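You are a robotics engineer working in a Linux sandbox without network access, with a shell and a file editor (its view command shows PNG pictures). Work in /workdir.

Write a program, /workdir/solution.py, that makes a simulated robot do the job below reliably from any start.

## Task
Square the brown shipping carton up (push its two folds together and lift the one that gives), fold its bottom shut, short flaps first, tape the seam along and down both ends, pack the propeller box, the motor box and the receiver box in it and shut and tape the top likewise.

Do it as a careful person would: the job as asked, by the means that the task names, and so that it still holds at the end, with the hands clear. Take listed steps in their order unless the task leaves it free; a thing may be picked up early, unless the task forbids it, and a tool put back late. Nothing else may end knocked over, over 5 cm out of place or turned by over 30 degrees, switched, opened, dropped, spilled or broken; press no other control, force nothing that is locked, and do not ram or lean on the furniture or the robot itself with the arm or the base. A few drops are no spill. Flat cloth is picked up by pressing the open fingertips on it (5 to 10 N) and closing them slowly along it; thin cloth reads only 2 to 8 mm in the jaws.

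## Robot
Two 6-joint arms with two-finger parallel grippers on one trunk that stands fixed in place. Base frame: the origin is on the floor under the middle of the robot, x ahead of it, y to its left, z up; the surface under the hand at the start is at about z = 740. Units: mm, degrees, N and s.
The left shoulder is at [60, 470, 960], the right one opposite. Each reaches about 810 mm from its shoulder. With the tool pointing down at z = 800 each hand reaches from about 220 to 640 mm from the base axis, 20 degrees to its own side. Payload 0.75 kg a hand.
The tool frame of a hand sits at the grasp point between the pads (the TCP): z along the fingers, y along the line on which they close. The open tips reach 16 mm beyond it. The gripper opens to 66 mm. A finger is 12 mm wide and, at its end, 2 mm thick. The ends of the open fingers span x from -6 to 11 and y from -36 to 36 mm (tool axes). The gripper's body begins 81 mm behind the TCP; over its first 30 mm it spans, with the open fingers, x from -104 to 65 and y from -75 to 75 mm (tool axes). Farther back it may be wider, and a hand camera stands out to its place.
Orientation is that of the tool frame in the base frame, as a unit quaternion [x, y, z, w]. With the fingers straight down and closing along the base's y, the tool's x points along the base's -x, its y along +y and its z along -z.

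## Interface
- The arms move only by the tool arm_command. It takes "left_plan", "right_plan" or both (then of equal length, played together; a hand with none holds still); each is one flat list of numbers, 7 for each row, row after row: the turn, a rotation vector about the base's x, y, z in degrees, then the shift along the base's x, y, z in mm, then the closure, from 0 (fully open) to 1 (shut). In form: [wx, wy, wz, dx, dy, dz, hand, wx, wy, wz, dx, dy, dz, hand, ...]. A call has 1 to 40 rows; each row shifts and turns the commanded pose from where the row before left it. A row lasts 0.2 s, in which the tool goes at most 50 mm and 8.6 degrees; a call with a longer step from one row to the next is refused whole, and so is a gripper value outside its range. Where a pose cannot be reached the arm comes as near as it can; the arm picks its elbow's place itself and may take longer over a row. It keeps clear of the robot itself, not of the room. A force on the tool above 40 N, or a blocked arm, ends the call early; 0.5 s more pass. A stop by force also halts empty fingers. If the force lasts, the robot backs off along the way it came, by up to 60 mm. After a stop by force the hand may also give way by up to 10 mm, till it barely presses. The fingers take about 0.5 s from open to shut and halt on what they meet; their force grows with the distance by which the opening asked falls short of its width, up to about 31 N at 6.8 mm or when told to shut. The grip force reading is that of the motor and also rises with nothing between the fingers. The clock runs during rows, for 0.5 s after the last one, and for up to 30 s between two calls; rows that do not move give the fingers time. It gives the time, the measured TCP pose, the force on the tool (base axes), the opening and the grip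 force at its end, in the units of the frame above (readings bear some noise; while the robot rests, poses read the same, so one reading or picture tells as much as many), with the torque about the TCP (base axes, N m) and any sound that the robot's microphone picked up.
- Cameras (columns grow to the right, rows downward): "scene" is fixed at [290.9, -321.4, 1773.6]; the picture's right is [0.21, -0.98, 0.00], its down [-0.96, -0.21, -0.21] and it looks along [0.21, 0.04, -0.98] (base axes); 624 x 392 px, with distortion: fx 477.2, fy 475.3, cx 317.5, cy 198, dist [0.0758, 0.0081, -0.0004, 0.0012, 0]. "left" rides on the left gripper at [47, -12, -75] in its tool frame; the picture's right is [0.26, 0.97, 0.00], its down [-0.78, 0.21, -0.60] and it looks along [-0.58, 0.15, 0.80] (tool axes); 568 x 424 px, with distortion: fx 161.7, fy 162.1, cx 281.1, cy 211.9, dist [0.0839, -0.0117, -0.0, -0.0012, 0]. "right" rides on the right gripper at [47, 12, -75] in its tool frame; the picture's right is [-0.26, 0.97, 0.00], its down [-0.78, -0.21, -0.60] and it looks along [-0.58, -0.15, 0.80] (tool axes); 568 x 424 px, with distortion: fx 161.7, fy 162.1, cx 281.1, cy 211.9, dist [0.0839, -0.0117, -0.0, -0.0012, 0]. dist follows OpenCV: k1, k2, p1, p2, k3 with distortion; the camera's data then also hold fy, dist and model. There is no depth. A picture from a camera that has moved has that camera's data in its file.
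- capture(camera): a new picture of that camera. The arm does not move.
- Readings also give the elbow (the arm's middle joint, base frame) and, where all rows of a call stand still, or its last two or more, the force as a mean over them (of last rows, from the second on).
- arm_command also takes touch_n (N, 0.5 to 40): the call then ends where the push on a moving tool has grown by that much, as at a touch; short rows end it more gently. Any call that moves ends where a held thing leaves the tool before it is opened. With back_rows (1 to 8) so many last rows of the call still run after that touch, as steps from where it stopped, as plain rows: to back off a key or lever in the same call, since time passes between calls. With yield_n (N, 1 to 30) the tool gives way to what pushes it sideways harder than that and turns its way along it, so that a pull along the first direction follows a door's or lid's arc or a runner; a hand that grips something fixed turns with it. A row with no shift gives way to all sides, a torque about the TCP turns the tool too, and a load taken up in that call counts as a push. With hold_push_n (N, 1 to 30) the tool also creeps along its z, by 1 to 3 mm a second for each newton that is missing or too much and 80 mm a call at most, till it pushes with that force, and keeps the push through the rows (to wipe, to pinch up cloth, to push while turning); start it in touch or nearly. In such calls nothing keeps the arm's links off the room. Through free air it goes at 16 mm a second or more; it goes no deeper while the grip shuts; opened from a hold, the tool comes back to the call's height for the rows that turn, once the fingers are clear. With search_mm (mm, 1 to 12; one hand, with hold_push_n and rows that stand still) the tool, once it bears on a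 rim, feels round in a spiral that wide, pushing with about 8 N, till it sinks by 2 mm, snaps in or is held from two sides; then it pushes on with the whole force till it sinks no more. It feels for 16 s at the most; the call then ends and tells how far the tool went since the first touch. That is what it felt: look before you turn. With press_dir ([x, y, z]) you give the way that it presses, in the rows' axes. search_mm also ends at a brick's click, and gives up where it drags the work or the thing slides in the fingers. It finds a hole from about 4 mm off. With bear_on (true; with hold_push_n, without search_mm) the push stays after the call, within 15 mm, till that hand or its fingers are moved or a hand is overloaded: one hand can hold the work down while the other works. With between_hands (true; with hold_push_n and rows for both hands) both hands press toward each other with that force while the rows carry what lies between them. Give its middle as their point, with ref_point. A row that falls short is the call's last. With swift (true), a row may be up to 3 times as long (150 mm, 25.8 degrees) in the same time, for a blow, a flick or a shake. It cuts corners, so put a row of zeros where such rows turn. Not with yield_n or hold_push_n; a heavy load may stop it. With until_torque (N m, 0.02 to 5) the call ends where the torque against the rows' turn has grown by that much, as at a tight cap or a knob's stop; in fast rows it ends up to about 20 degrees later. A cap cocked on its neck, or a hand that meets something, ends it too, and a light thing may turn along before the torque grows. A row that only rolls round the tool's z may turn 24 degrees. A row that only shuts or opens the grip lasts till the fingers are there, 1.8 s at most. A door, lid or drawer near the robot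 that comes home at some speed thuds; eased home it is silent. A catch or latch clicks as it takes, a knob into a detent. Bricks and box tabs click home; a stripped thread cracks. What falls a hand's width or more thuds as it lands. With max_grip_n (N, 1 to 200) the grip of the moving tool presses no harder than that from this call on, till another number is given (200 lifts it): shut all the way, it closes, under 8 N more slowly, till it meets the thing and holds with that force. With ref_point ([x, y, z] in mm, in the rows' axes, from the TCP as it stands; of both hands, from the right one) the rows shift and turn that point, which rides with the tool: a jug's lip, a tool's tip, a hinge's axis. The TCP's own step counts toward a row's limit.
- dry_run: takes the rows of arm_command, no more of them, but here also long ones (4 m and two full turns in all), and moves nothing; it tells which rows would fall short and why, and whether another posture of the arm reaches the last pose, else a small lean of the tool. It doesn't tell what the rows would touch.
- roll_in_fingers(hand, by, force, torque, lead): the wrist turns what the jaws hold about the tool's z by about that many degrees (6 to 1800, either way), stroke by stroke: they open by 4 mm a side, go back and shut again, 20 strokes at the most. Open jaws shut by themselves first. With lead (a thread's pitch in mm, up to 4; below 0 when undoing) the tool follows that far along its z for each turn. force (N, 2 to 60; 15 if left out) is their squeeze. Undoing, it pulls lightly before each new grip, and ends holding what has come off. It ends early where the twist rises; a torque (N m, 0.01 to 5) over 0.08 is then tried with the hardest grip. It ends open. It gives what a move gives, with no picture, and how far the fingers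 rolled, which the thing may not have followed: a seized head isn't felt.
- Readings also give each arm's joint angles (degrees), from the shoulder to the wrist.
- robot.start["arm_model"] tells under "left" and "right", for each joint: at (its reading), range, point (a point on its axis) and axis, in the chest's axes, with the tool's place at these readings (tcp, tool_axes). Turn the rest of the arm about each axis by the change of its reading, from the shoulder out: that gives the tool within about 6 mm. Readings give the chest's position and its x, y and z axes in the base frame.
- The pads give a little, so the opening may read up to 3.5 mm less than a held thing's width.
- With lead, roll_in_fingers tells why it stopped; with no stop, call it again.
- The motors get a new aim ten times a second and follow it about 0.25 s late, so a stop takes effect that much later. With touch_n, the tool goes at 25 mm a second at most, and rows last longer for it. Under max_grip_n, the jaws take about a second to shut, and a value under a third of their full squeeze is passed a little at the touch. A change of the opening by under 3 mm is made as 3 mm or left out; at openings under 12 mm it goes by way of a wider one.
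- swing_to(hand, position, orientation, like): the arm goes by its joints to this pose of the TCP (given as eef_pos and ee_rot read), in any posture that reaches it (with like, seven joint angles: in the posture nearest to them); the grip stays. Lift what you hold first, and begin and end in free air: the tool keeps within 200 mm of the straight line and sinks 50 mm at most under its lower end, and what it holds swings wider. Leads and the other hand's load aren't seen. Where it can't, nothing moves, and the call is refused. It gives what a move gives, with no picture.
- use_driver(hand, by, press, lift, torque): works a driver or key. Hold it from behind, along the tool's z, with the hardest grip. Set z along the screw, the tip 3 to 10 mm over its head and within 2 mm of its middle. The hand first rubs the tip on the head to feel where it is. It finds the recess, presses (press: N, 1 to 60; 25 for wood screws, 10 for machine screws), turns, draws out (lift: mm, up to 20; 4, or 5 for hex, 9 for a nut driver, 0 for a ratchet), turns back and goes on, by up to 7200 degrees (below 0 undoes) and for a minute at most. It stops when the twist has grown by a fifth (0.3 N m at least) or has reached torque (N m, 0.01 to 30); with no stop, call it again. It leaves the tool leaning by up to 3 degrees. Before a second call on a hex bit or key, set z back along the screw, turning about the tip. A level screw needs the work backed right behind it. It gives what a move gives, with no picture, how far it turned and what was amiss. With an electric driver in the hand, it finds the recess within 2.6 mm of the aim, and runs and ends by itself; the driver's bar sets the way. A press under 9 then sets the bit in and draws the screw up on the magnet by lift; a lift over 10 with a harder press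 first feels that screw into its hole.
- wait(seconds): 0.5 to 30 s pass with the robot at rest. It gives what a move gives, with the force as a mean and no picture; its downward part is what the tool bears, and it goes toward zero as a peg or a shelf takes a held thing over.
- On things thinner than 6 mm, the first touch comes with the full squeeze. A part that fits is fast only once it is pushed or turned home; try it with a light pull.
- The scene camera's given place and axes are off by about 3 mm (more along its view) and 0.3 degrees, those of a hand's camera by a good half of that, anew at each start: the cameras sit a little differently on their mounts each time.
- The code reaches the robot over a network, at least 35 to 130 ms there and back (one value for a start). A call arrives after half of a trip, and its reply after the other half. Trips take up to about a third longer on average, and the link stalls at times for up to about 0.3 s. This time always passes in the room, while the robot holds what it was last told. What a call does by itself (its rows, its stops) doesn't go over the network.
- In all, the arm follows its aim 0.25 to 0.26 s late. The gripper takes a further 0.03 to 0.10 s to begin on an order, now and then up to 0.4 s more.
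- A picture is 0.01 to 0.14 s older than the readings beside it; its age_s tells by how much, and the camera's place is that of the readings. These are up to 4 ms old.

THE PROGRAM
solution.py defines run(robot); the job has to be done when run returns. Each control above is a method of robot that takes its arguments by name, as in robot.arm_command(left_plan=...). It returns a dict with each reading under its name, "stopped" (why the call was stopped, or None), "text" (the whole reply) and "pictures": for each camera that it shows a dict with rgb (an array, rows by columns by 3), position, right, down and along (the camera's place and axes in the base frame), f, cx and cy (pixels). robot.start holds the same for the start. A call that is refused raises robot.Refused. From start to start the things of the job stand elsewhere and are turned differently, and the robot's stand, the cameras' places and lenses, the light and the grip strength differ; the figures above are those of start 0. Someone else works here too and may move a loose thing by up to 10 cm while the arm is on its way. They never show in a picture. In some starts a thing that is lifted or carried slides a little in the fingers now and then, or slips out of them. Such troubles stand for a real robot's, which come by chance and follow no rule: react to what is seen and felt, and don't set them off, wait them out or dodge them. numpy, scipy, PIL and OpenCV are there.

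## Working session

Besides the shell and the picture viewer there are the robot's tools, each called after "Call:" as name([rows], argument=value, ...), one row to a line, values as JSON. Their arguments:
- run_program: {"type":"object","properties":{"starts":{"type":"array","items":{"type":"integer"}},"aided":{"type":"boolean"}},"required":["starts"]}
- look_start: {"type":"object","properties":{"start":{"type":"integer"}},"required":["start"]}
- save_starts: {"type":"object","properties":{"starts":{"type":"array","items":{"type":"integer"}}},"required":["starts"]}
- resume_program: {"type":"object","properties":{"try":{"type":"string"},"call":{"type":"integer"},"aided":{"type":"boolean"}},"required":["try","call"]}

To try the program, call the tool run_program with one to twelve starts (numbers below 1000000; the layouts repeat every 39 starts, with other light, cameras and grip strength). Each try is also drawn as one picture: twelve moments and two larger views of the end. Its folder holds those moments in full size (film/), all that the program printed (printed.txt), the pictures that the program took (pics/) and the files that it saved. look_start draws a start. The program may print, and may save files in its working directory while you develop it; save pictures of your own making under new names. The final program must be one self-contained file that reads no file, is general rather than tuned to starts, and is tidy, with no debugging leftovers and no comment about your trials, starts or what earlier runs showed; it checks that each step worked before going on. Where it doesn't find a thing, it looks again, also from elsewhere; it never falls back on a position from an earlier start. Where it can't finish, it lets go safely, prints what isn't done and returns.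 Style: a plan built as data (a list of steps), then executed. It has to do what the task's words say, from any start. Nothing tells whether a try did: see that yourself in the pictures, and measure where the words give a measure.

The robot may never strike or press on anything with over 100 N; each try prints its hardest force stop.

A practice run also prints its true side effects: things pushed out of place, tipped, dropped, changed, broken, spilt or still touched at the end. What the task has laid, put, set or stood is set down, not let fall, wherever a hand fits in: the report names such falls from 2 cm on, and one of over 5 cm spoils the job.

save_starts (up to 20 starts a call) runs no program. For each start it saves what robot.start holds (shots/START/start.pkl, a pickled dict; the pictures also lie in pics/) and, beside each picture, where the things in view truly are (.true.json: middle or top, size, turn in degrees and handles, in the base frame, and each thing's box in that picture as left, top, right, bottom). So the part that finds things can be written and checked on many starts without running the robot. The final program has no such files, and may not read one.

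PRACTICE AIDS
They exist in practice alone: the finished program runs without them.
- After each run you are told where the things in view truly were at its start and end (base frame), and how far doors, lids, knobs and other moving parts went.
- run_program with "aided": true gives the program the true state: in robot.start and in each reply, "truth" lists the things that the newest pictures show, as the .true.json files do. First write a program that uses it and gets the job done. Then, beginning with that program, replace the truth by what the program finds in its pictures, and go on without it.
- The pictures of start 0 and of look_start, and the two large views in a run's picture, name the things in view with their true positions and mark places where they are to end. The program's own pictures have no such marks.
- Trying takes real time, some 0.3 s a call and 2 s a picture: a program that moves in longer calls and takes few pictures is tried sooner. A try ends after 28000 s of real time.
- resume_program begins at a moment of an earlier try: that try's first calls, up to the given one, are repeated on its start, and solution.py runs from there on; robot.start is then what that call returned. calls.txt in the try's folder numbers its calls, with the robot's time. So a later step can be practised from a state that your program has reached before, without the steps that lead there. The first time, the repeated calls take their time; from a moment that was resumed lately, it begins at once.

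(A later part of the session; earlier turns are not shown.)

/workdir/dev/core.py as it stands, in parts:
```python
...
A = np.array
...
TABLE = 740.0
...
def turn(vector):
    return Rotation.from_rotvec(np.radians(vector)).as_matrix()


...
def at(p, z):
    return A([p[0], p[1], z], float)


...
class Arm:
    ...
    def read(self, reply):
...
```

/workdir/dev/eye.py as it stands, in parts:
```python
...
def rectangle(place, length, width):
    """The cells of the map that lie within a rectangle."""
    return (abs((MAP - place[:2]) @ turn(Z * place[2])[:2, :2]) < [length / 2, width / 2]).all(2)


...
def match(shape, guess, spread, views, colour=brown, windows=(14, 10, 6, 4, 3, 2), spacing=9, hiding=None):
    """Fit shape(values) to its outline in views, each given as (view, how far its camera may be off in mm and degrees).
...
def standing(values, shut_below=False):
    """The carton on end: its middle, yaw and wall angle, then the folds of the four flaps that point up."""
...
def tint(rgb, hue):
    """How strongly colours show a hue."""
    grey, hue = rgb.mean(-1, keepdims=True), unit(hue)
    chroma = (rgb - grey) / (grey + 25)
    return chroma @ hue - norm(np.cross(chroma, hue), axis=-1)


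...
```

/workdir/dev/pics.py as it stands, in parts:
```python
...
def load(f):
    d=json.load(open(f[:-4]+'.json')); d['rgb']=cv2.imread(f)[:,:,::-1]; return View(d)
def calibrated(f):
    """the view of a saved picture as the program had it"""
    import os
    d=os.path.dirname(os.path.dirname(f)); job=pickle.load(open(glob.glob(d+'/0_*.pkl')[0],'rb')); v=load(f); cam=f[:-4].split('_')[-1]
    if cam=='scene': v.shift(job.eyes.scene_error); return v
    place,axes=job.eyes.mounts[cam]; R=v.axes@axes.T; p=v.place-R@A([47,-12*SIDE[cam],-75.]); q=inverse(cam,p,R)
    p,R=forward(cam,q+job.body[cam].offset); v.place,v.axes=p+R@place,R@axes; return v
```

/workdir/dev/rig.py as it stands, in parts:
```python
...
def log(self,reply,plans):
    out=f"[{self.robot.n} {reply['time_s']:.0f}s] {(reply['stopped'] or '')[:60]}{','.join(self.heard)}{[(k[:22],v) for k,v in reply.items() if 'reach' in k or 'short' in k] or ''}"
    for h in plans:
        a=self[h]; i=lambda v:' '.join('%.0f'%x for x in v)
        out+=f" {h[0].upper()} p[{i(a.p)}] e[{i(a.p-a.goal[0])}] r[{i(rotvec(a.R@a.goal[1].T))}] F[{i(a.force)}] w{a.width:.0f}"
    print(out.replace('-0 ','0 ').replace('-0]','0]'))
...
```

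```bash
cd /workdir && sed -n 900,1128p dev/job.py; grep -n "def inside_shares" -A22 dev/eye.py
```

```text
            body.move(right=way[1:], speed=8)
            body.move(right=(None, None, 0), hold=3)
            body.move(right=body.shift("right", 80 * Z), speed=15)
            self.gun = goal
            self.see_gun("right")

    def take_gun(self):
        body, arm = self.body, self.body["right"]
        for _ in range(6):
            place, way = self.gun, easy_gun_way(self.gun)
            if way is None:
                self.drag_gun(handy_gun_place(place))
                continue
            self.travel(right=(*way[0], 0), within=5)
            if apart(place, self.see_gun("right")) < 20 and easy_gun_way(self.gun):
                break
        else:
            raise Trouble("the right hand finds no grip on the tape gun")
        way = easy_gun_way(self.gun)
        self.travel(right=(*way[0], 0), within=2.5)
        self.handled = True
        body.go(right=way[1], speed=12)
        body.move(right=(None, None, 1), hold=4)
        if not 17 < arm.width < 30:
            raise Trouble("the fingers missed the gun's handle")
        arm.weight, arm.point = (-GUN_TOOL.T @ GUN_GRIP, 6 * Z), GUN_TOOL.T @ (ROLLER - GUN_GRIP)
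        self.loads["right"], self.slip = [placed(GUN, -GUN_TOOL.T @ GUN_GRIP, GUN_TOOL.T)], np.zeros(6)
        body.move(right=way[2:], speed=9)
        self.feel_gun()

    def feel_gun(self):
        """See how the gun sits in the fingers. Returns where its roller is."""
        arm, view = self.body["right"], self.eyes.look("right")

        def pose(slip):
            axes = arm.R @ (turn(slip[3:]) @ GUN_TOOL).T
            return arm.p - axes @ (GUN_GRIP + slip[:3]), axes

        slip, share = max((match_gun(view, pose, guess, A([8, 1.5, 6, 4, 10, 5.0]), (40, 25, 12, 6, 3, 2))
                           for guess in (self.slip, self.slip * [1, 1, 1, 0, 1, 0])), key=lambda fit: fit[1])
        if share > 0.15:
            self.slip = slip
        p, axes = pose(self.slip)
        self.robot.gun(p, axes, slip, share)  #D
        return p + axes @ ROLLER

    def roller_at(self, along, up, pitch, forward_push=0, upward_push=0):
        travel = heading(self.carton[2])
        roller = self.top + along * travel + up * Z + self.drift * np.cross(Z, travel)
        pose = gun_pose(roller, travel, pitch, GUN_GRIP + self.slip[:3], turn(self.slip[3:]) @ GUN_TOOL)
        return *pose, None, forward_push * travel + upward_push * Z

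    def roll(self, way):
        """Lead the roller along a way, keeping it on the seam. Returns how far above the top it ends."""
        for step in way:
            self.body.move(right=self.roller_at(*step), speed=8)
            roller = self.feel_gun() - self.top
            self.drift -= 0.6 * roller @ heading(self.carton[2] + 90)
        return roller[2]

    def tape(self):
        """Up the far end, along the seam and down the near end in one stroke, while the left hand holds the carton."""
        body, along, across, self.drift = self.body, heading(self.carton[2]), heading(self.carton[2] + 90), 0
        p, R, *_ = self.roller_at(-160, -43, 88)
        self.travel(right=(p + 130 * across + 40 * Z, R))
        body.go(right=(p,), speed=20, within=3)
        self.feel_gun()
        body.go(right=self.roller_at(-146, -43, 88), speed=8)
        self.roll(START_WALL)
        aside = -66 * across - 30 * along
        body.move(left=[body.shift("left", *step) for step in (
            (0, None, NO_PUSH), (18 * Z,), (18 * Z + aside,), (aside,), (aside, None, -14 * Z))], speed=14)
        if self.roll(SEAM + CORNER) > -3:
            self.roll(WIDE_CORNER)
        self.roll(END_WALL)
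        for step in CUT:
            self.roll([step])
            if body.heard[-1:] == ["snap"]:
                break
        self.stroked = True
        p, R, *_ = self.roller_at(160, 50, 50)
        body.move(right=[self.roller_at(160, -30, 55), (p, R), (p + 130 * across + 20 * Z,)], speed=14)
        body.move(left=[body.shift("left", 0, None, NO_PUSH), body.shift("left", 60 * Z + aside / 2)], speed=20)

    def return_gun(self):
        body, place = self.body, self.gun_home if easy_gun_way(self.gun_home) else handy_gun_place(self.gun_home)
        way = easy_gun_way(place)
        self.travel(right=way[-1])
        body.move(right=way[-2:0:-1], speed=9)
        self.unload("right")
        self.gun = place
        body.move(right=(None, None, 0.2), hold=3)
        body.move(right=way[0], speed=15)
        self.see_gun("right")

    def tidy_up(self):
        if not self.tidy():
            self.drag_gun(self.gun_home)

    def tidy(self):
        """Whether the gun lies as it was found. This leaves the hands clear."""
        off = self.see_gun(None) - self.gun_home
        return norm(off[:2]) < 25 and abs(off[2]) < 16

    def sealed(self):
        """Whether the long flaps stay shut under tape; without it they spring half open."""
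        if min(self.see_carton()[[4, 6]]) > 78 and self.stroked and self.tape_shows():
            return True
        self.carton[[4, 6]] = self.carton[[4, 6]].clip(max=53)
        return False

    def tape_shows(self):
        """Whether the tape shows along the seam and down both ends."""
        top, along, across = self.rim_middle() + BOARD * Z, heading(self.carton[2]), heading(self.carton[2] + 90)
        shares = [taped(self.eyes.look(), top - 110 * along, along, across, 220)]
        for hand, side in SIDE.items():
            edge = top + side * (LONG / 2 + BOARD) * along
            seen = []
            for pose in wall_lookouts(hand, self.eyes.mounts[hand], edge - 25 * Z, side * along, self.obstacles())[:9:4]:
                if min(shares) > 0.7 and max(seen, default=0) <= 0.7:
                    self.travel(**{hand: (*pose, 0)}, within=99)
                    seen.append(taped(self.eyes.look(hand), edge - 14 * Z, -Z, across, 20))
            shares.append(max(seen, default=1))
            self.withdraw(hand)
        print('    sealed', shares, self.robot.truth.get('red tape gun'))  #D
        return min(shares) > 0.7

    # ------------------------------------------------------------ turning over

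    def turn_over(self):
        """Lift the carton between both hands, roll it over and set it down on its bottom."""
        body, place = self.body, self.carton[:3]
        station, end = self.station("turning"), self.station("packing")
        self.approach(**wall_grips(place, 856, 0, gap=40))
        body.go(**wall_grips(place, 856, 0, gap=6), speed=12)
        body.move(**together([wall_grips(place, 856, 0), wall_grips(place, 856, 0, 10)]), speed=3, hold=1)
        if body.lag(*HANDS) > 14 + 99 * self.robot.fake:
            raise Trouble("the carton is not between the hands")
        body.move(**together([wall_grips(place, 885, 0, 10), wall_grips(station, 930, 0, 10)]), speed=14)
        body.move(**together([wall_grips(station, 930, roll, 10) for roll in range(15, 181, 15)]), speed=16)
        self.robot.tr()  #D
        self.upright, self.carton = True, A([*end, 180 - self.carton[3], 0, 0, 0, 0])
        body.move(**together([wall_grips(end, 840, 180, 10), wall_grips(end, 813, 180, 10)]), speed=10)
        body.move(**together([wall_grips(end, 813, 180), wall_grips(end, 822, 180, gap=40)]), speed=10)

    def turned(self):
        return self.square() and self.upright

    def spread_flaps(self):
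        """Bend the long top flaps outward, to make way for the hand."""
        body, yaw, stages = self.body, self.carton[2], []
        for bend, reach, lean in ((-20, 68, 28), (-4, 68, 26), (13, 68, 24), (30, 66, 20), (45, 64, 16), (62, 62, 14)):
            k, s = cs(bend)
            stages.append({})
            for hand, side in SIDE.items():
                outward = -side * heading(yaw + 90)
                normal, R = s * Z - k * outward, leaning(-outward, lean, np.cross(outward, Z))
                tip = self.rim_middle() + BOARD * Z + SHORT / 2 * outward + reach * (k * Z + s * outward)
                push = -np.clip(bend / 30, 0, 1) * 330 / reach * normal
                stages[-1][hand] = tip + 6 * abs(R[:, 0] @ normal) * normal - R @ [3.5, 0, TIP], R, 0, push
        self.approach(**{hand: (p + 45 * Z, R, 0) for hand, (p, R, *_) in stages[0].items()})
        body.go(**stages[0], speed=15)
        body.move(**together(stages[1:]), speed=9, hold=3)
        body.move(**{hand: [(*stages[3][hand][:3], NO_PUSH), stages[1][hand], (stages[1][hand][0] + 45 * Z,)] for hand in HANDS}, speed=14)
        self.carton[[4, 6]] = -31

    def flaps_spread(self):
        return max(self.see_carton()[[4, 6]]) < -18


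# ---------------------------------------------------------------- the plan

# A stage is a list of steps and a check, each given as a method of Job with its arguments.
# A stage without a check is made of steps that raise Trouble where they fail.
Stage = namedtuple("Stage", "title steps check")
SEAL = [(Job.slide, "seam"), (Job.fold_long,), (Job.take_gun,), (Job.tape,), (Job.return_gun,)]
PLAN = [
    Stage("calibrate the arms", [(Job.calibrate,)], None),
    Stage("find the things", [(Job.survey,)], None),
    Stage("make room", [(Job.make_room,)], (Job.roomy,)),
    Stage("set the boxes aside", [(Job.clear_table,)], (Job.table_clear,)),
    Stage("open the flat carton", [(Job.place_blank,), (Job.catch_flap,), (Job.pull_open,)], (Job.stands,)),
    Stage("square the carton up", [(Job.square_up,)], (Job.square,)),
    Stage("fold the bottom's short flaps", [(Job.slide, "short flaps"), (Job.square_up,), (Job.fold_short,)], (Job.short_flaps_down,)),
    Stage("shut and tape the bottom", SEAL, (Job.sealed,)),
    Stage("turn the carton over", [(Job.turn_over,)], (Job.turned,)),
    Stage("spread the top's long flaps", [(Job.spread_flaps,)], (Job.flaps_spread,)),
    *(Stage(f"pack the {name}", [(Job.slide, "packing"), (Job.pack, name)], (Job.packed, name)) for name in PACKING),
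    Stage("fold the top's short flaps", [(Job.slide, "short flaps"), (Job.fold_short,)], (Job.short_flaps_down,)),
    Stage("shut and tape the top", SEAL, (Job.sealed,)),
    Stage("put the tape gun back and clear the hands", [(Job.tidy_up,)], (Job.tidy,)),
]
TRIES = 4


def perform(job, stage):
    """Do a stage till its check holds, TRIES times at most."""
    def call(method, *arguments):
        print('==', method.__name__, *arguments)  #D
        return method(job, *arguments)

    troubled = False
    for _ in range(TRIES):
        try:
            if troubled:
                job.recover()
                if stage.check and call(*stage.check):
                    return True
            troubled = False
            for step in stage.steps:
                call(*step)
            if not stage.check or call(*stage.check):
                return True
            print(f"{stage.title}: it did not work")
        except (Trouble, job.robot.Refused) as trouble:
            print(f"{stage.title}: {trouble}")
            troubled = True
    return False


def run(robot):
    job = Job(robot)
    for index, stage in enumerate(PLAN):
        if not perform(job, stage):
            with suppress(Trouble, robot.Refused):
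                job.recover()
            print("Not done:", "; ".join(left.title for left in PLAN[index:]))
            return
        print("Done:", stage.title)
514:def inside_shares(view, kind, place, spot):
515-    """How much of a box's top shows in the carton by its colour, and how much of the spot meant for it is not bare card."""
516-    length, width, height = kind.size
517-    plan, inside = view.plan(TABLE + spot[2] + height), rectangle(place, LONG, SHORT)
518-    under = rectangle(A([*(at(place, 0) + turn(Z * place[2]) @ spot)[:2], place[2]]), width - 12, length - 12)
519-    light = np.log(plan + 8) - np.median(np.log(plan + 8)[inside], 0)
520-    unlike = (plan.max(2) > 70) & ((np.ptp(light, axis=2) > 0.15) | (light.mean(2) > 0.35))
521-    coloured = unlike & (tint(plan, kind.hue) > kind.faintest + 0.08)
522-    print('    inside', round((coloured & inside).sum() * CELL ** 2 / (length * width), 2), round(unlike[under].mean(), 2))  #D
523-    return (coloured & inside).sum() * CELL ** 2 / (length * width), unlike[under].mean()
524-
525-
526-# ---------------------------------------------------------------- the tape gun
527-
528-ROLL, ROLLER = A([37.5, 7.5, 0]), A([141.5, -50.5, 0])
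529-RIM, HUB, FACE, GUN_HEIGHT = 55.0, 37.0, 24.0, TABLE + 29
530-
531-
532-def orange(rgb):
533-    r, g, b = np.moveaxis(rgb, -1, 0)
534-    return np.clip(np.minimum(g - b, 1.5 * (r - g)) / (r + 20) / 0.22, 0, 1)
535-
536-
```

```bash
cd /workdir && ls | head -50; ls -d */100_* 2>/dev/null; cat dev/S; cat dev/pics.py
```

```text
dev
pics
runs
shots
solution.py
start0
v
runs/100_start100
runs/100_start110
runs/100_start114
runs/100_start115
runs/100_start29
runs/100_start32
runs/100_start34
runs/100_start36
runs/100_start55
runs/100_start75
#!/bin/bash
# summary of a batch: S 082
for d in /workdir/runs/$1*; do echo "== $(basename $d): $(grep -E '^(FAILED|ALL|CRASH)' $d/log.txt) $(grep -E '^\[[0-9]' $d/log.txt | tail -1 | cut -d']' -f1) $(grep -E '^    sealed' $d/log.txt | sed -E 's/np.float64//g; s/\].*//; s/[()]//g; s/(\.[0-9][0-9])[0-9]*/\1/g' | tr -d '\n' | sed 's/ *sealed//g') $(grep -E '^    inside' $d/log.txt | sed 's/    inside//' | tr '\n' ';')"; grep -E "^[a-z].*: |Error" $d/log.txt | cut -c1-130 | sed 's/^/     /'; done
import sys,json,glob; sys.path.insert(0,'/workdir/dev')
from rig import *; from job import *
def load(f):
    d=json.load(open(f[:-4]+'.json')); d['rgb']=cv2.imread(f)[:,:,::-1]; return View(d)
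def calibrated(f):
    """the view of a saved picture as the program had it"""
    import os
    d=os.path.dirname(os.path.dirname(f)); job=pickle.load(open(glob.glob(d+'/0_*.pkl')[0],'rb')); v=load(f); cam=f[:-4].split('_')[-1]
    if cam=='scene': v.shift(job.eyes.scene_error); return v
    place,axes=job.eyes.mounts[cam]; R=v.axes@axes.T; p=v.place-R@A([47,-12*SIDE[cam],-75.]); q=inverse(cam,p,R)
    p,R=forward(cam,q+job.body[cam].offset); v.place,v.axes=p+R@place,R@axes; return v
```

```bash
cd /workdir && dev/S 100; dev/S 090 | grep "==" | cut -c1-220; ls runs/100_start32/pics | tail -80 | tr '\n' ' '; grep -n "inside\|== pack" runs/100_start32/log.txt
```

```text
== 100_start100: ALL DONE [490 992s  [1.0, 1.0, 1.0 [1.0, 1.0, 1.0  0.0 0.0; 0.41 1.0; 0.0 0.0; 0.43 0.68; 0.23 0.36; 0.78 0.98;
== 100_start110: ALL DONE [490 912s  [1.0, 1.0, 1.0 [1.0, 1.0, 1.0  0.3 0.48; 0.1 1.0; 0.55 0.76; 0.89 1.0;
== 100_start114: ALL DONE [505 910s  [1.0, 1.0, 1.0 [1.0, 1.0, 1.0  0.67 1.0; 0.59 0.67; 0.93 1.0;
== 100_start115: ALL DONE [473 826s  [1.0, 1.0, 1.0 [1.0, 1.0, 1.0  0.5 0.6; 0.37 0.46; 1.11 1.0;
== 100_start29: ALL DONE [476 936s  [1.0, 1.0, 1.0 [1.0, 1.0, 1.0  0.0 0.0; 0.19 1.0; 0.0 0.0; 0.37 0.73; 0.25 0.32; 0.86 1.0;
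== 100_start32: ALL DONE [496 954s  [1.0, 1.0, 1.0 [1.0, 1.0, 1.0  0.33 0.43; 0.24 0.27; 0.29 0.67; 0.24 0.27; 0.3 0.7; 0.74 0.89;
     pack the propeller box: it did not work
     pack the propeller box: the propeller box is not in sight
== 100_start34: ALL DONE [478 860s  [1.0, 1.0, 1.0 [1.0, 1.0, 1.0  0.92 1.0; 0.77 0.87; 1.16 1.0;
== 100_start36: ALL DONE [502 958s  [1.0, 1.0, 1.0 [1.0, 1.0, 1.0  0.92 1.0; 0.63 0.78; 1.2 1.0;
== 100_start55: ALL DONE [518 903s  [1.0, 1.0, 1.0 [1.0, 1.0, 1.0  0.0 1.0; 0.01 0.99; 0.87 1.0;
     fold the bottom's short flaps: the carton shears
== 100_start75: ALL DONE [499 992s  [1.0, 1.0, 1.0 [1.0, 1.0, 1.0  0.34 0.52; 0.63 0.79; 0.96 1.0;
== 090_start29: FAILED set the boxes aside [116 181s  
== 090_start30: ALL DONE [520 908s  [1.0, 1.0, 1.0 [1.0, 1.0, 1.0  0.0 0.0; 0.0 0.0; 0.84 1.0; 0.0 0.96; 0.93 0.99;
== 090_start32: FAILED find the things [90 111s  
== 090_start33: ALL DONE [481 824s  [1.0, 1.0, 1.0 [1.0, 1.0, 1.0  0.0 1.0; 0.95 1.0; 0.88 1.0;
== 090_start35: ALL DONE [469 856s  [1.0, 1.0, 1.0 [1.0, 1.0, 1.0  0.75 1.0; 0.96 1.0; 0.91 1.0;
== 090_start37: ALL DONE [494 874s  [1.0, 1.0, 1.0 [0.99, 1.0, 1.0  0.0 1.0; 0.68 0.85; 0.92 1.0;
== 090_start42: ALL DONE [465 811s  [1.0, 1.0, 1.0 [1.0, 1.0, 1.0  0.08 1.0; 0.0 1.0; 0.93 1.0;
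== 090_start48: ALL DONE [453 791s  [0.98, 1.0, 1.0 [1.0, 1.0, 1.0  0.0 1.0; 0.72 1.0; 0.97 1.0;
== 090_start51: FAILED fold the bottom's short flaps [136 245s  
== 090_start53: ALL DONE [469 863s  [1.0, 1.0, 1.0 [1.0, 1.0, 1.0  0.03 1.0; 1.04 1.0; 0.88 1.0;
== 090_start55: FAILED set the boxes aside [128 189s  
== 090_start61: ALL DONE [498 881s  [1.0, 1.0, 1.0 [1.0, 1.0, 1.0  0.75 1.0; 0.92 1.0; 0.96 1.0;
428_scene.json 428_scene.png 436_scene.json 436_scene.png 438_scene.json 438_scene.png 440_scene.json 440_scene.png 444_scene.json 444_scene.png 447_right.json 447_right.png 453_right.json 453_right.png 456_right.json 456_right.png 460_right.json 460_right.png 462_right.json 462_right.png 464_right.json 464_right.png 466_right.json 466_right.png 468_right.json 468_right.png 470_right.json 470_right.png 472_right.json 472_right.png 474_right.json 474_right.png 478_right.json 478_right.png 480_right.json 480_right.png 482_right.json 482_right.png 484_right.json 484_right.png 486_right.json 486_right.png 488_right.json 488_right.png 490_right.json 490_right.png 492_right.json 492_right.png 494_right.json 494_right.png 496_right.json 496_right.png 498_right.json 498_right.png 500_right.json 500_right.png 502_right.json 502_right.png 504_right.json 504_right.png 506_right.json 506_right.png 515_right.json 515_right.png 518_scene.json 518_scene.png 519_scene.json 519_scene.png 521_left.json 521_left.png 524_right.json 524_right.png 526_scene.json 526_scene.png 528_right.json 528_right.png 530_scene.json 530_scene.png 532_right.json 532_right.png 330:== pack receiver box
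347:== packed receiver box
350:    inside 0.33 0.43
353:== pack propeller box
371:== packed propeller box
374:    inside 0.24 0.27
376:    inside 0.29 0.67
379:== pack propeller box
402:== packed propeller box
404:    inside 0.24 0.27
406:    inside 0.3 0.7
409:== pack motor box
427:== packed motor box
430:    inside 0.74 0.89
```

```bash
cd /workdir && sed -n 346,378p runs/100_start32/log.txt | cut -c1-150; ls runs/100_start32/pics/*.png | xargs -n1 basename | awk -F_ '$1>300 && $1<400' | tr '\n' ' '; cat dev/mont.py
```

```text
[293 573s]  L p[396 -5 964] e[2 1 -3] r[1 0 0] F[0 0 -5] w66
== packed receiver box
[294 577s]  L p[239 442 1054] e[-1 2 4] r[0 -1 0] F[4 -2 5] w66
   carton [ 384.3    4.2 -180.2   91.9  -30.8   -0.5  -29.5    1.2] 0.68
    inside 0.33 0.43
#### 11 pack the propeller box
== slide packing
== pack propeller box
[297 581s]  L p[566 287 834] e[-3 -2 -3] r[0 0 0] F[-8 4 2] w66
      cand [523.4 289.7   0.5] 1.0 0.81 0.97
      cand [523.4 289.7   0.5] 1.0 0.81 0.97
   box propeller box [523.4 289.7   0.5] [[526.0, 292.0, 757.0], -179.0]
[299 583s]  L p[568 289 795] e[-1 -1 -2] r[0 0 0] F[2 -1 4] w66
[300 584s]  L p[568 292 794] e[-1 2 -3] r[0 0 0] F[0 2 -4] w66
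[301 584s]  L p[568 290 795] e[-1 0 -2] r[0 0 0] F[2 0 -4] w66
[302 586s]  L p[569 291 768] e[0 1 1] r[0 0 0] F[-2 1 4] w66
[303 587s]  L p[571 290 768] e[1 0 1] r[0 0 0] F[-7 2 3] w43
[304 588s]  L p[568 290 832] e[-1 0 -5] r[0 1 0] F[0 0 -6] w43
[305 592s]  L p[371 -41 970] e[-1 1 -2] r[0 0 0] F[-9 13 -4] w43
    glimpse [ 0.  -0.   0.   0.1] 0.88 0.95
[307 595s]  L p[352 -44 826] e[1 1 -1] r[0 0 0] F[1 -1 3] w43
[308 598s]  L p[358 -50 775] e[-2 -2 0] r[0 0 0] F[-8 11 2] w43
[309 600s]  L p[358 -50 775] e[-2 -2 0] r[0 0 0] F[1 0 1] w66
[310 602s]  L p[359 -49 838] e[-1 0 -7] r[0 0 0] F[1 -1 -6] w66
[311 604s]  L p[373 -42 965] e[1 0 -7] r[1 0 0] F[1 -2 -6] w66
== packed propeller box
[312 608s]  L p[239 440 1055] e[-1 0 5] r[0 -1 0] F[4 -1 4] w66
   carton [ 384.3    4.1 -180.1   91.9  -31.5   -0.5  -29.5    1.2] 0.72
    inside 0.24 0.27
[315 612s]  L p[337 39 995] e[-3 -1 -5] r[0 0 0] F[-13 15 -5] w66
    inside 0.29 0.67
pack the propeller box: it did not work
== slide packing
301_scene.png 304_scene.png 312_scene.png 314_left.png 321_scene.png 328_scene.png 329_scene.png 331_left.png 339_scene.png 346_scene.png 347_scene.png 349_left.png 351_scene.png 353_left.png 355_left.png 357_left.png 359_left.png 363_scene.png 364_scene.png 366_left.png 369_left.png 376_scene.png 383_scene.png 384_scene.png 386_scene.png 395_scene.png 398_scene.png import sys,cv2,numpy as np,glob
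# mont.py out cols scale files...
out,cols,sc=sys.argv[1],int(sys.argv[2]),float(sys.argv[3]); fs=sys.argv[4:]
ims=[]
for f in fs:
    im=cv2.imread(f); c=np.zeros((424,624,3),np.uint8); im=im[:424,:624]; c[:im.shape[0],:im.shape[1]]=im
    c=cv2.resize(c,None,fx=sc,fy=sc,interpolation=cv2.INTER_CUBIC if sc>1 else cv2.INTER_AREA)
    cv2.putText(c,f.split('/')[-1][:-4],(4,16),0,0.55,(0,255,255),2); ims.append(c)
while len(ims)%cols: ims.append(ims[0]*0)
cv2.imwrite(out,np.vstack([np.hstack(ims[i:i+cols]) for i in range(0,len(ims),cols)]))
```

```bash
cd /workdir && P=runs/100_start32/pics; python3 dev/mont.py v/a.png 2 1.3 $P/329_scene.png $P/331_left.png $P/346_scene.png $P/349_left.png
```

```text
(no output)
```

View /workdir/v/a.png

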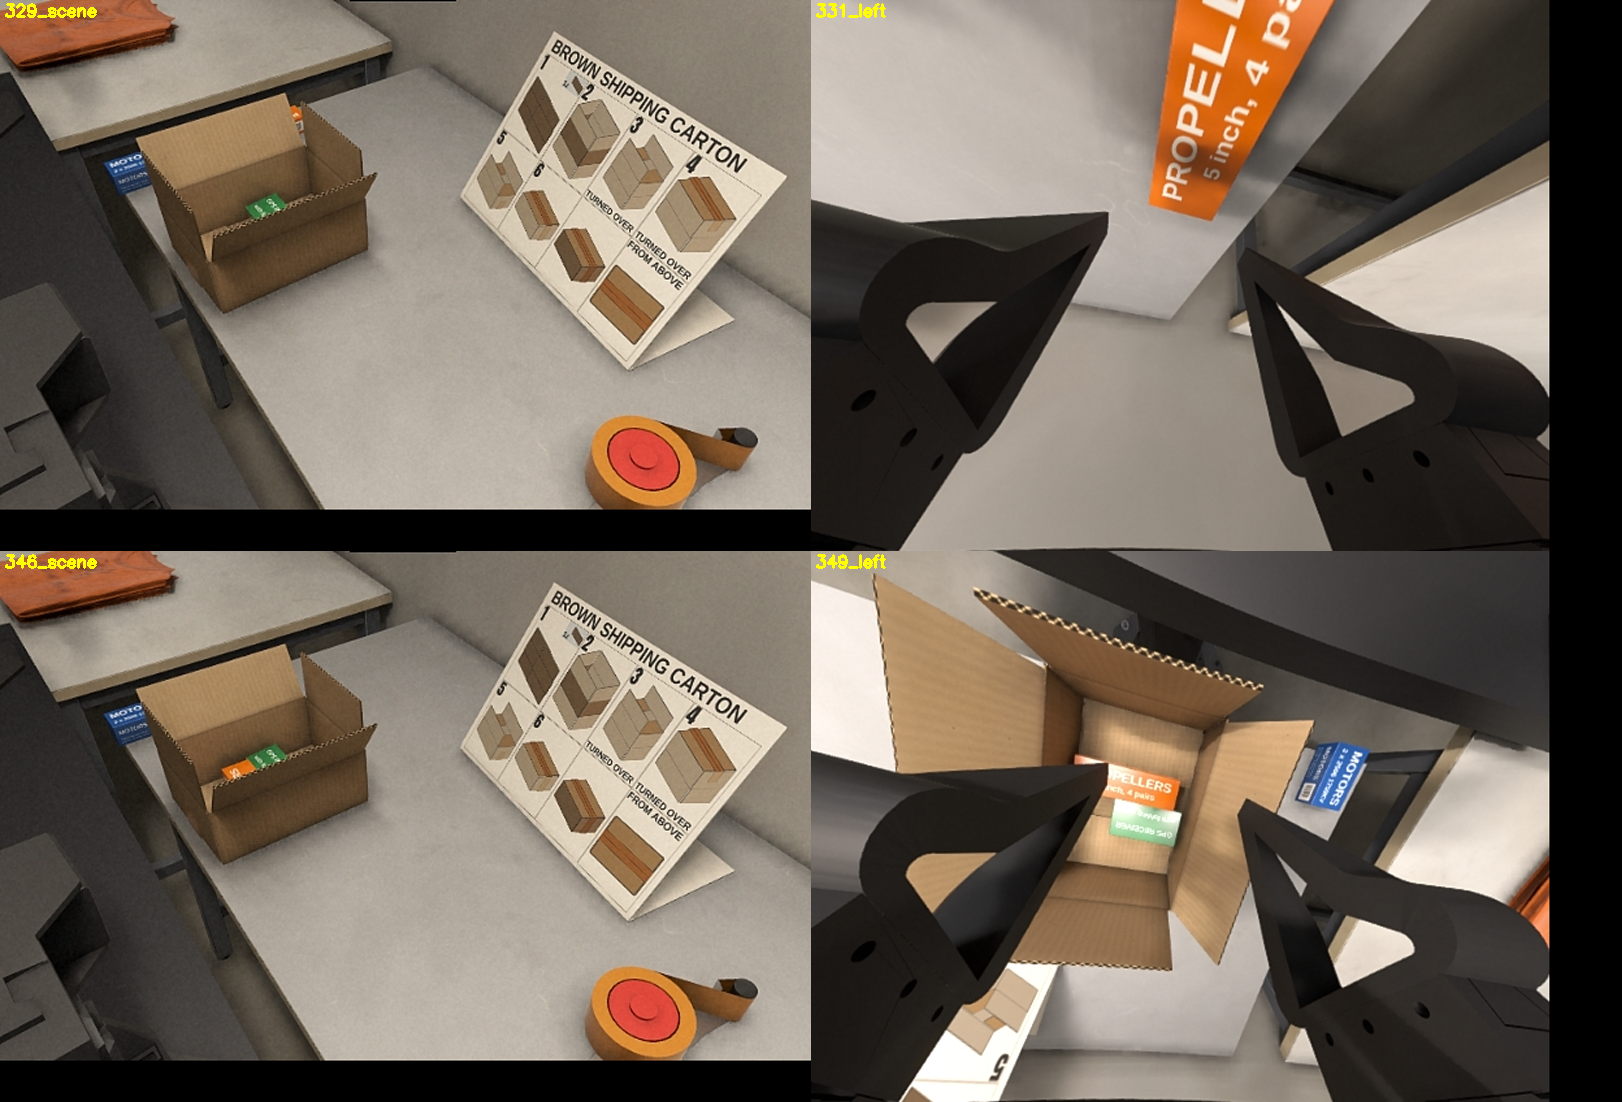

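```bash
cd /workdir && ls runs/100_start32/*.pkl | xargs -n1 basename | tr '\n' ' '; head -5 runs/100_start32/calls.txt; sed -n 340,352p runs/100_start32/calls.txt | cut -c1-120; grep -n "^def standing" -B1 -A22 dev/eye.py; grep -n "^def rectangle" -A8 dev/eye.py; grep -n "def plan" -A14 dev/eye.py; grep -n "^CELL\|^GRID" dev/eye.py
```

```text
0_18.pkl 10_296.pkl 11_333.pkl 12_351.pkl 13_379.pkl 14_490.pkl 15_497.pkl 1_24.pkl 2_24.pkl 3_65.pkl 4_100.pkl 5_115.pkl 6_136.pkl 7_247.pkl 8_268.pkl 9_279.pkl 1 5.1 s arm_command
2 5.2 s capture
3 5.6 s capture
4 13.2 s arm_command
5 13.3 s capture
340 649.2 s arm_command
341 653.5 s arm_command
342 654.7 s arm_command
343 654.7 s capture
344 657.3 s arm_command
345 659.1 s arm_command
346 661.4 s arm_command
347 662.7 s arm_command
348 664.3 s arm_command
349 668.3 s arm_command
350 668.4 s capture
351 668.6 s capture
352 675.1 s arm_command
257-
258:def standing(values, shut_below=False):
259-    """The carton on end: its middle, yaw and wall angle, then the folds of the four flaps that point up."""
260-    x, y, yaw, angle, *flaps = values
261-    axes = carton_axes(yaw, 90)
262-    k, s = cs(angle)
263-    middle = A([x, y, TABLE + HINGE_LONG + (0 if shut_below else FLAP)])
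264-    origin = middle - axes @ [SHORT / 2 * k, 0, SHORT / 2 * s + BOARD / 2]
265-    return carton(origin, axes, angle, flaps, [90 * shut_below] * 4)
266-
267-
268-def silhouette(view, solids):
269-    corners = solids[:, None, 0] + A(list(product((0, 1), repeat=3))) @ solids[:, 1:]
270-    mask = np.zeros(view.rgb.shape[:2], np.uint8)
271-    for points in view.pixels(corners.reshape(-1, 3)).reshape(-1, 8, 2).clip(-2000, 2000):
272-        cv2.fillConvexPoly(mask, cv2.convexHull(points.round().astype(np.int32)), 1)
273-    return mask > 0
274-
275-
276-def card_map(view):
277-    """1 where a picture shows card, -1 where it shows something else, 0 where it is dark."""
278-    tone = warmth(view.rgb)
279-    return np.where((tone > 0.1) & (tone < 0.55), 1.0, -1.0 * (view.rgb.mean(2) > 60))
280-
63:def rectangle(place, length, width):
64-    """The cells of the map that lie within a rectangle."""
65-    return (abs((MAP - place[:2]) @ turn(Z * place[2])[:2, :2]) < [length / 2, width / 2]).all(2)
66-
67-
68-def best_rectangle(score, length, width, yaws):
69-    """Middle, yaw and worth of the rectangle that holds the most of a map's score and has the least round it."""
70-    reach = int(math.hypot(length, width) / 2 / CELL) + 4
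71-    grid = CELL * np.dstack(np.mgrid[-reach:reach + 1, -reach:reach + 1])
50:    def plan(self, z, hiding=None):
51-        """The picture as a map of the plane at this height, on the points of MAP; black where solids hide it."""
52-        grid = np.dstack([MAP, np.full(MAP.shape[:2], z)])
53-        plan = self.colours(grid)
54-        if hiding is not None:
55-            plan[entry(hiding, self.place, grid.reshape(-1, 3) - self.place).reshape(MAP.shape[:2]) < 1] = 0
56-        return plan
57-
58-
59-CELL = 4
60-MAP = np.dstack(np.meshgrid(np.arange(80, 840, CELL), np.arange(-860, 560, CELL), indexing="ij")).astype(float)
61-
62-
63-def rectangle(place, length, width):
64-    """The cells of the map that lie within a rectangle."""
59:CELL = 4
```

```bash
cd /workdir && cat > /tmp/ins.py <<'E'
import sys,glob,os,re; sys.path.insert(0,'/workdir/dev')
from pics import *
def shares(view, kind, place, spot):
    length, width, height = kind.size
    z = TABLE + spot[2] + height
    plan, inside = view.plan(z), rectangle(place, LONG, SHORT)
    seen = inside & (view.plan(z, standing(place, True)).max(2) > 70)
    under = rectangle(A([*(at(place, 0) + turn(Z * place[2]) @ spot)[:2], place[2]]), width - 12, length - 12)
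    light = np.log(plan + 8) - np.median(np.log(plan + 8)[inside], 0)
    unlike = seen & ((np.ptp(light, axis=2) > 0.15) | (light.mean(2) > 0.35))
    coloured = unlike & (tint(plan, kind.hue) > kind.faintest + 0.08)
    return seen[under].mean(), coloured.sum() * CELL ** 2 / (length * width), unlike[under].mean()
names=list(PACKING)
for d in sorted(glob.glob('runs/085_*')+glob.glob('runs/090_*')+glob.glob('runs/100_*')):
    pk={int(os.path.basename(f).split('_')[0]):f for f in glob.glob(d+'/*.pkl') if re.match(r'\d+_\d+\.pkl',os.path.basename(f))}
    if 12 not in pk: continue
    pics=sorted(glob.glob(d+'/pics/*.png'))
    calls=[l.split() for l in open(d+'/calls.txt')]
    out=[]
    for st in (10,11,12):
        try: job=pickle.load(open(pk[st],'rb'))
        except Exception as e: print(d,e); break
        # pictures of the check: by time
        out.append((st,job))
    print(d,{k:os.path.basename(v) for k,v in pk.items() if k in(9,10,11,12)}, len(calls), os.path.basename(pics[-1]))
    break
E
python3 /tmp/ins.py; sed -n 1,200p dev/rig.py | grep -n "pkl\|calls\|n *+= *1\|self.n" 
```

```text
runs/085_start10 {12: '12_312.pkl', 11: '11_293.pkl', 10: '10_275.pkl', 9: '9_257.pkl'} 448 481_scene.png
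21:            s.n+=1; r=getattr(s.r,k)(**kw); s.note(r)
51:        s.start=pickle.load(open(f'/workdir/shots/{start}/start.pkl','rb')); s.t=0
109:            if not isinstance(robot,Fake): pickle.dump(job,open(f'{i}_{rb.n}.pkl','wb'))
```

```bash
cd /workdir && cat runs/100_start32/pics/349_left.json | head -c 600; echo; sed -n 10,48p dev/rig.py
```

```text
{"position": [323.2, 26.8, 1083.3], "right": [-0.2414, 0.9667, 0.0857], "down": [0.9361, 0.2087, 0.2832], "along": [0.2559, 0.1486, -0.9552], "f": 161.7, "cx": 281.1, "cy": 211.9, "fy": 162.1, "dist": [0.0839, -0.0117, -0.0, -0.0012, 0], "model": "radial", "age_s": 0.027}
        a=self[h]; i=lambda v:' '.join('%.0f'%x for x in v)
        out+=f" {h[0].upper()} p[{i(a.p)}] e[{i(a.p-a.goal[0])}] r[{i(rotvec(a.R@a.goal[1].T))}] F[{i(a.force)}] w{a.width:.0f}"
    print(out.replace('-0 ','0 ').replace('-0]','0]'))
Body.log=log
class Count:
    def __init__(s,robot,n=0): s.r=robot; s.n=n; s.start=robot.start; s.Refused=robot.Refused; s.truth={}; s.note(s.start); s.fake=isinstance(robot,Fake)
    def note(s,r):
        for t in r.get('truth',[]) or []: s.truth[t['name'].replace('brown shipping carton','c').strip()]=t
    def __getattr__(s,k):
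        if k.startswith('__'): raise AttributeError(k)
        def f(**kw):
            s.n+=1; r=getattr(s.r,k)(**kw); s.note(r)
            if k!='arm_command' and r.get('heard'): print('    HEARD',k,r['heard'])
            return r
        return f
    def __reduce__(s): return (int,(s.n,))
    def tr(s,*cams):
        if s.fake or not s.truth: return s.truth
        s.truth={}
        for c in cams or ('scene',): s.capture(camera=c)
        c=s.truth.get('c',{}); sh=lambda k:''.join(w[0] for w in k.split()).upper().replace('F','f',1) if k.startswith('front') else ''.join(w[0] for w in k.split()).upper()
        an={k[2:]:t['now'] for k,t in s.truth.items() if 'now' in t}
        print('    truth',*[c[k] for k in ('centre','yaw','tilt') if k in c],' '.join(f'{sh(k)}={v:.0f}' for k,v in sorted(an.items(),key=lambda kv:kv[0].split()[1:]+[kv[0]]) if abs(v)>1.5))
        g=s.truth.get('red tape gun'); job=getattr(Count,'job',None)
        if g and job and g['centre'][2]>790:
            import mo,job as J; a=job.body['right']; c,G=mo.guntruth(g,a.R@J.GUN_TOOL.T); ro=c+G@J.ROLLER; loc=''
            if hasattr(job,'top'): t=heading(job.carton[2]); loc=A([t,np.cross(Z,t),Z])@(ro-job.top)
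            print('    roller',ro.round(),loc,'psi %.0f'%math.degrees(math.atan2(-G[2,0],G[2,1])),'cant %.0f'%math.degrees(G[2,2]),'tcp',(G.T@(a.p-c)).round(),'slip',rotvec(G.T@a.R@J.GUN_TOOL.T).round())
        for k in s.truth:
            if not k.startswith('c') and k not in ('red tape gun','leaflet','motor box','propeller box','receiver box'): print('    ',s.truth[k])
        return s.truth
    def gun(s,p,axes,slip,share):
        import mo,job as J; job=Count.job; t=heading(job.carton[2]); B=A([t,np.cross(Z,t),Z]); top=getattr(job,'top',Z); out='      ro %s slip %s %.2f'%((B@(p+axes@J.ROLLER-top)).round(),slip.round(),share)
        g=s.truth.pop('red tape gun',None); c=s.truth.get('c')
        if g and c and not isinstance(s.r,Fake):
            cc,G=mo.guntruth(g,axes); t=heading(c['yaw']); B=A([t,np.cross(Z,t),Z]); top=at(A(c['centre'])+86.75*B[1]*(-1 if job.upright else 1),top[2]); B=B*(-1 if job.upright else 1); B[2]=Z
            out+=' true %s psi %.0f cant %.0f'%((B@(cc+G@J.ROLLER-top)).round(),math.degrees(math.atan2(-G[2,0],G[2,1])),math.degrees(G[2,2]))
        print(out.replace('. ',' ').replace('.]',']'))
class Fake:
```

```bash
cd /workdir && python3 - <<'E'
s=open('/tmp/ins.py').read()
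s=s[:s.index("    out=[]")]+'''    log=open(d+'/log.txt').read().split('\\n'); T={int(c[0]):float(c[1]) for c in calls if c and c[0].isdigit()}
    for st,name in zip((10,11,12),names):
        job=pickle.load(open(pk[st],'rb'))
        i=[k for k,l in enumerate(log) if l=='== packed '+name][0]
        t0=float([re.match(r'\\[\\d+ (\\d+)s',l).group(1) for l in log[:i] if re.match(r'\\[\\d+ (\\d+)s',l)][-1])
        j=next(k for k in range(i+1,len(log)) if log[k].startswith('== '))
        ts=[float(re.match(r'\\[\\d+ (\\d+)s',l).group(1)) for l in log[i:j] if re.match(r'\\[\\d+ (\\d+)s',l)]
        t1=max(ts+[t0])+1.5
        fs=[f for f in pics if t0+1<T.get(int(os.path.basename(f)[:3])+1,0)<=t1]
        fs=[f for f in fs if 'scene' in f][:1]+[f for f in fs if 'left' in f]
        for f in fs:
            v=calibrated(f)
            r=[shares(v,BOXES[n],job.carton,PACKING[n][1][-1]) for n in names[st-10:]]
            print(d[5:],name[:4],os.path.basename(f)[4:-4].ljust(5),' | '.join('%.2f %.2f %.2f'%x for x in r))
'''
open('/tmp/ins.py','w').write(s)
E
python3 /tmp/ins.py 2>&1 | sort -k2,2 -k3,3 -s | cut -c5-
```

```text
start15 moto left  0.00 0.00 0.00
start6 moto left  0.00 0.00 0.00
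start100 moto left  0.00 0.00 0.00
start110 moto left  0.00 0.00 0.00
start29 moto left  0.00 0.00 0.00
start32 moto left  1.00 0.00 0.94
start55 moto left  0.00 0.00 0.00
start75 moto left  0.00 0.00 0.00
start30 moto scene 0.23 0.00 0.22
start33 moto scene 0.33 0.00 0.31
start53 moto scene 0.44 0.00 0.42
start10 prop left  0.00 0.00 0.00 | 0.00 0.00 0.00
start11 prop left  0.00 0.00 0.00 | 0.00 0.00 0.00
start15 prop left  0.00 0.00 0.00 | 0.00 0.00 0.00
start100 prop left  0.00 0.00 0.00 | 0.00 0.00 0.00
start29 prop left  0.00 0.00 0.00 | 0.00 0.00 0.00
start32 prop left  0.00 0.00 0.00 | 0.00 0.00 0.00
start75 prop left  0.00 0.00 0.00 | 0.00 0.00 0.00
start30 prop scene 0.71 0.00 0.55 | 0.42 0.00 0.37
start42 prop scene 0.48 0.00 0.46 | 0.23 0.00 0.23
start114 prop scene 0.54 0.00 0.43 | 0.39 0.00 0.16
start32 prop scene 0.25 0.00 0.05 | 0.84 0.00 0.07
start34 prop scene 0.84 0.00 0.62 | 0.72 0.00 0.15
start10 rece scene 0.98 0.00 0.93 | 0.98 0.00 0.93 | 1.00 0.00 1.00
start11 rece scene 0.97 0.00 0.12 | 0.99 0.00 0.00 | 1.00 0.00 0.00
start13 rece scene 0.86 0.00 0.05 | 0.94 0.00 0.02 | 0.99 0.00 0.01
start17 rece scene 1.00 0.00 0.00 | 1.00 0.00 0.00 | 1.00 0.00 0.00
start18 rece scene 1.00 0.00 0.00 | 1.00 0.00 0.01 | 1.00 0.00 0.37
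start6 rece scene 1.00 0.00 0.00 | 1.00 0.00 0.00 | 1.00 0.00 0.00
start35 rece scene 1.00 0.00 0.12 | 1.00 0.00 0.26 | 1.00 0.00 0.50
start48 rece scene 1.00 0.00 0.00 | 0.99 0.00 0.00 | 1.00 0.00 0.00
start53 rece scene 1.00 0.00 0.00 | 1.00 0.00 0.00 | 1.00 0.00 0.04
start100 rece scene 0.00 0.00 0.00 | 0.00 0.00 0.00 | 0.26 0.00 0.00
start110 rece scene 0.00 0.00 0.00 | 0.07 0.00 0.06 | 0.12 0.00 0.09
start114 rece scene 0.81 0.00 0.00 | 0.50 0.00 0.01 | 0.87 0.00 0.00
start115 rece scene 0.00 0.00 0.00 | 0.06 0.00 0.06 | 0.06 0.00 0.04
start29 rece scene 0.00 0.00 0.00 | 0.00 0.00 0.00 | 0.23 0.00 0.21
start32 rece scene 0.08 0.00 0.08 | 0.01 0.00 0.01 | 0.09 0.00 0.09
start34 rece scene 1.00 0.00 0.18 | 0.84 0.00 0.16 | 1.00 0.00 0.21
start36 rece scene 0.98 0.00 0.00 | 0.72 0.00 0.00 | 1.00 0.00 0.00
start55 rece scene 1.00 0.00 0.00 | 1.00 0.00 0.00 | 1.00 0.00 0.00
```

```bash
cd /workdir && wc -l runs/100_start32/calls.txt; tail -2 runs/100_start32/calls.txt; grep -E '^\[[0-9]' runs/100_start32/log.txt | awk '{print $1,$2}' | awk 'NR%25==1' | tr '\n' ' '; echo; awk 'NR%35==1' runs/100_start32/calls.txt | tr '\n' ';'; sed -n 1,9p dev/rig.py; sed -n 88,125p dev/rig.py
```

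```text
497 runs/100_start32/calls.txt
496 953.7 s arm_command
497 953.8 s capture
[1 5s] [44 71s] [75 133s] [105 188s] [142 263s] [174 322s] [218 374s] [257 481s] [289 566s] [325 625s] [359 684s] [390 769s] [424 840s] [471 881s] 
1 5.1 s arm_command;36 59.2 s arm_command;71 115.6 s arm_command;106 189.2 s arm_command;141 261.7 s arm_command;176 327.7 s capture;211 368.4 s capture;246 437.2 s capture;281 552.5 s capture;316 612.1 s capture;351 668.6 s capture;386 761.7 s arm_command;421 836.5 s arm_command;456 869.3 s capture;491 941.9 s capture;"""dev harness: logging, truth, resume, fake robot"""
import sys, os, pickle, traceback, time; sys.path.insert(0,'/workdir/dev')
import core
from core import *
import lib
np.set_printoptions(precision=1, suppress=True, linewidth=170)
def log(self,reply,plans):
    out=f"[{self.robot.n} {reply['time_s']:.0f}s] {(reply['stopped'] or '')[:60]}{','.join(self.heard)}{[(k[:22],v) for k,v in reply.items() if 'reach' in k or 'short' in k] or ''}"
    for h in plans:
        s.t+=.6
        print('        hh %.0f plat %.0f tab %.0f thing %.0f'%tuple(m),*[f'{h[0]}{s.q[h].round().astype(int)} q6>{q6[h]:.0f}' for h in pl])
        return s.reply()
    def capture(s,camera): return s.reply()
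    def wait(s,seconds): s.t+=seconds; return s.reply()
def play(robot,first=0,last=99,state=None,after=(),before=()):
    """stages first..last of the plan; extra steps are functions of the job"""
    import job as J
    if not isinstance(robot,Fake): sys.stdout=open('log.txt','w',buffering=1)
    if state:
        job=pickle.load(open('/workdir/runs/'+state,'rb')); rb=Count(robot,job.robot); job.robot=job.body.robot=job.eyes.robot=rb
    else: rb=Count(robot); job=J.Job(rb)
    Count.job=job
    try:
        for f in before: f(job)
        for i,st in list(enumerate(J.PLAN))[first:last+1]:
            print('####',i,st.title)
            if not J.perform(job,st):
                print('FAILED',st.title)
                with suppress(Trouble): job.recover()
                return job
            if not isinstance(robot,Fake): pickle.dump(job,open(f'{i}_{rb.n}.pkl','wb'))
        for f in after: f(job)
        print('ALL DONE')
    except Exception: print('CRASH',traceback.format_exc()[-900:])
    return job
def draw(view,solids,error=np.zeros(6),found=None,sc=2):
    import eye
    im=cv2.resize(np.clip(view.rgb,0,255).astype(np.uint8)[:,:,::-1],None,fx=sc,fy=sc,interpolation=cv2.INTER_CUBIC)
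    i,w,r=eye.rim(solids,4); P=np.einsum('ni,nij->nj',w,solids[i]); o=view.place+error[:3]
    ok=(eye.entry(solids,o,P-o)>0.995)&((P-o)@view.axes[:,2]>.4*norm(P-o,axis=1))
    for u in view.pixels(P[ok],error): cv2.circle(im,tuple(int(x) for x in (u+.5)*sc),0,(255,0,0),1)
    if found is not None:
        for u in found[1]: cv2.circle(im,tuple(int(x) for x in (u+.5)*sc),2,(0,0,255),-1)
    return im
def things(path):
    import json
    d=json.load(open(path)); d=d['things'] if isinstance(d,dict) else d
```

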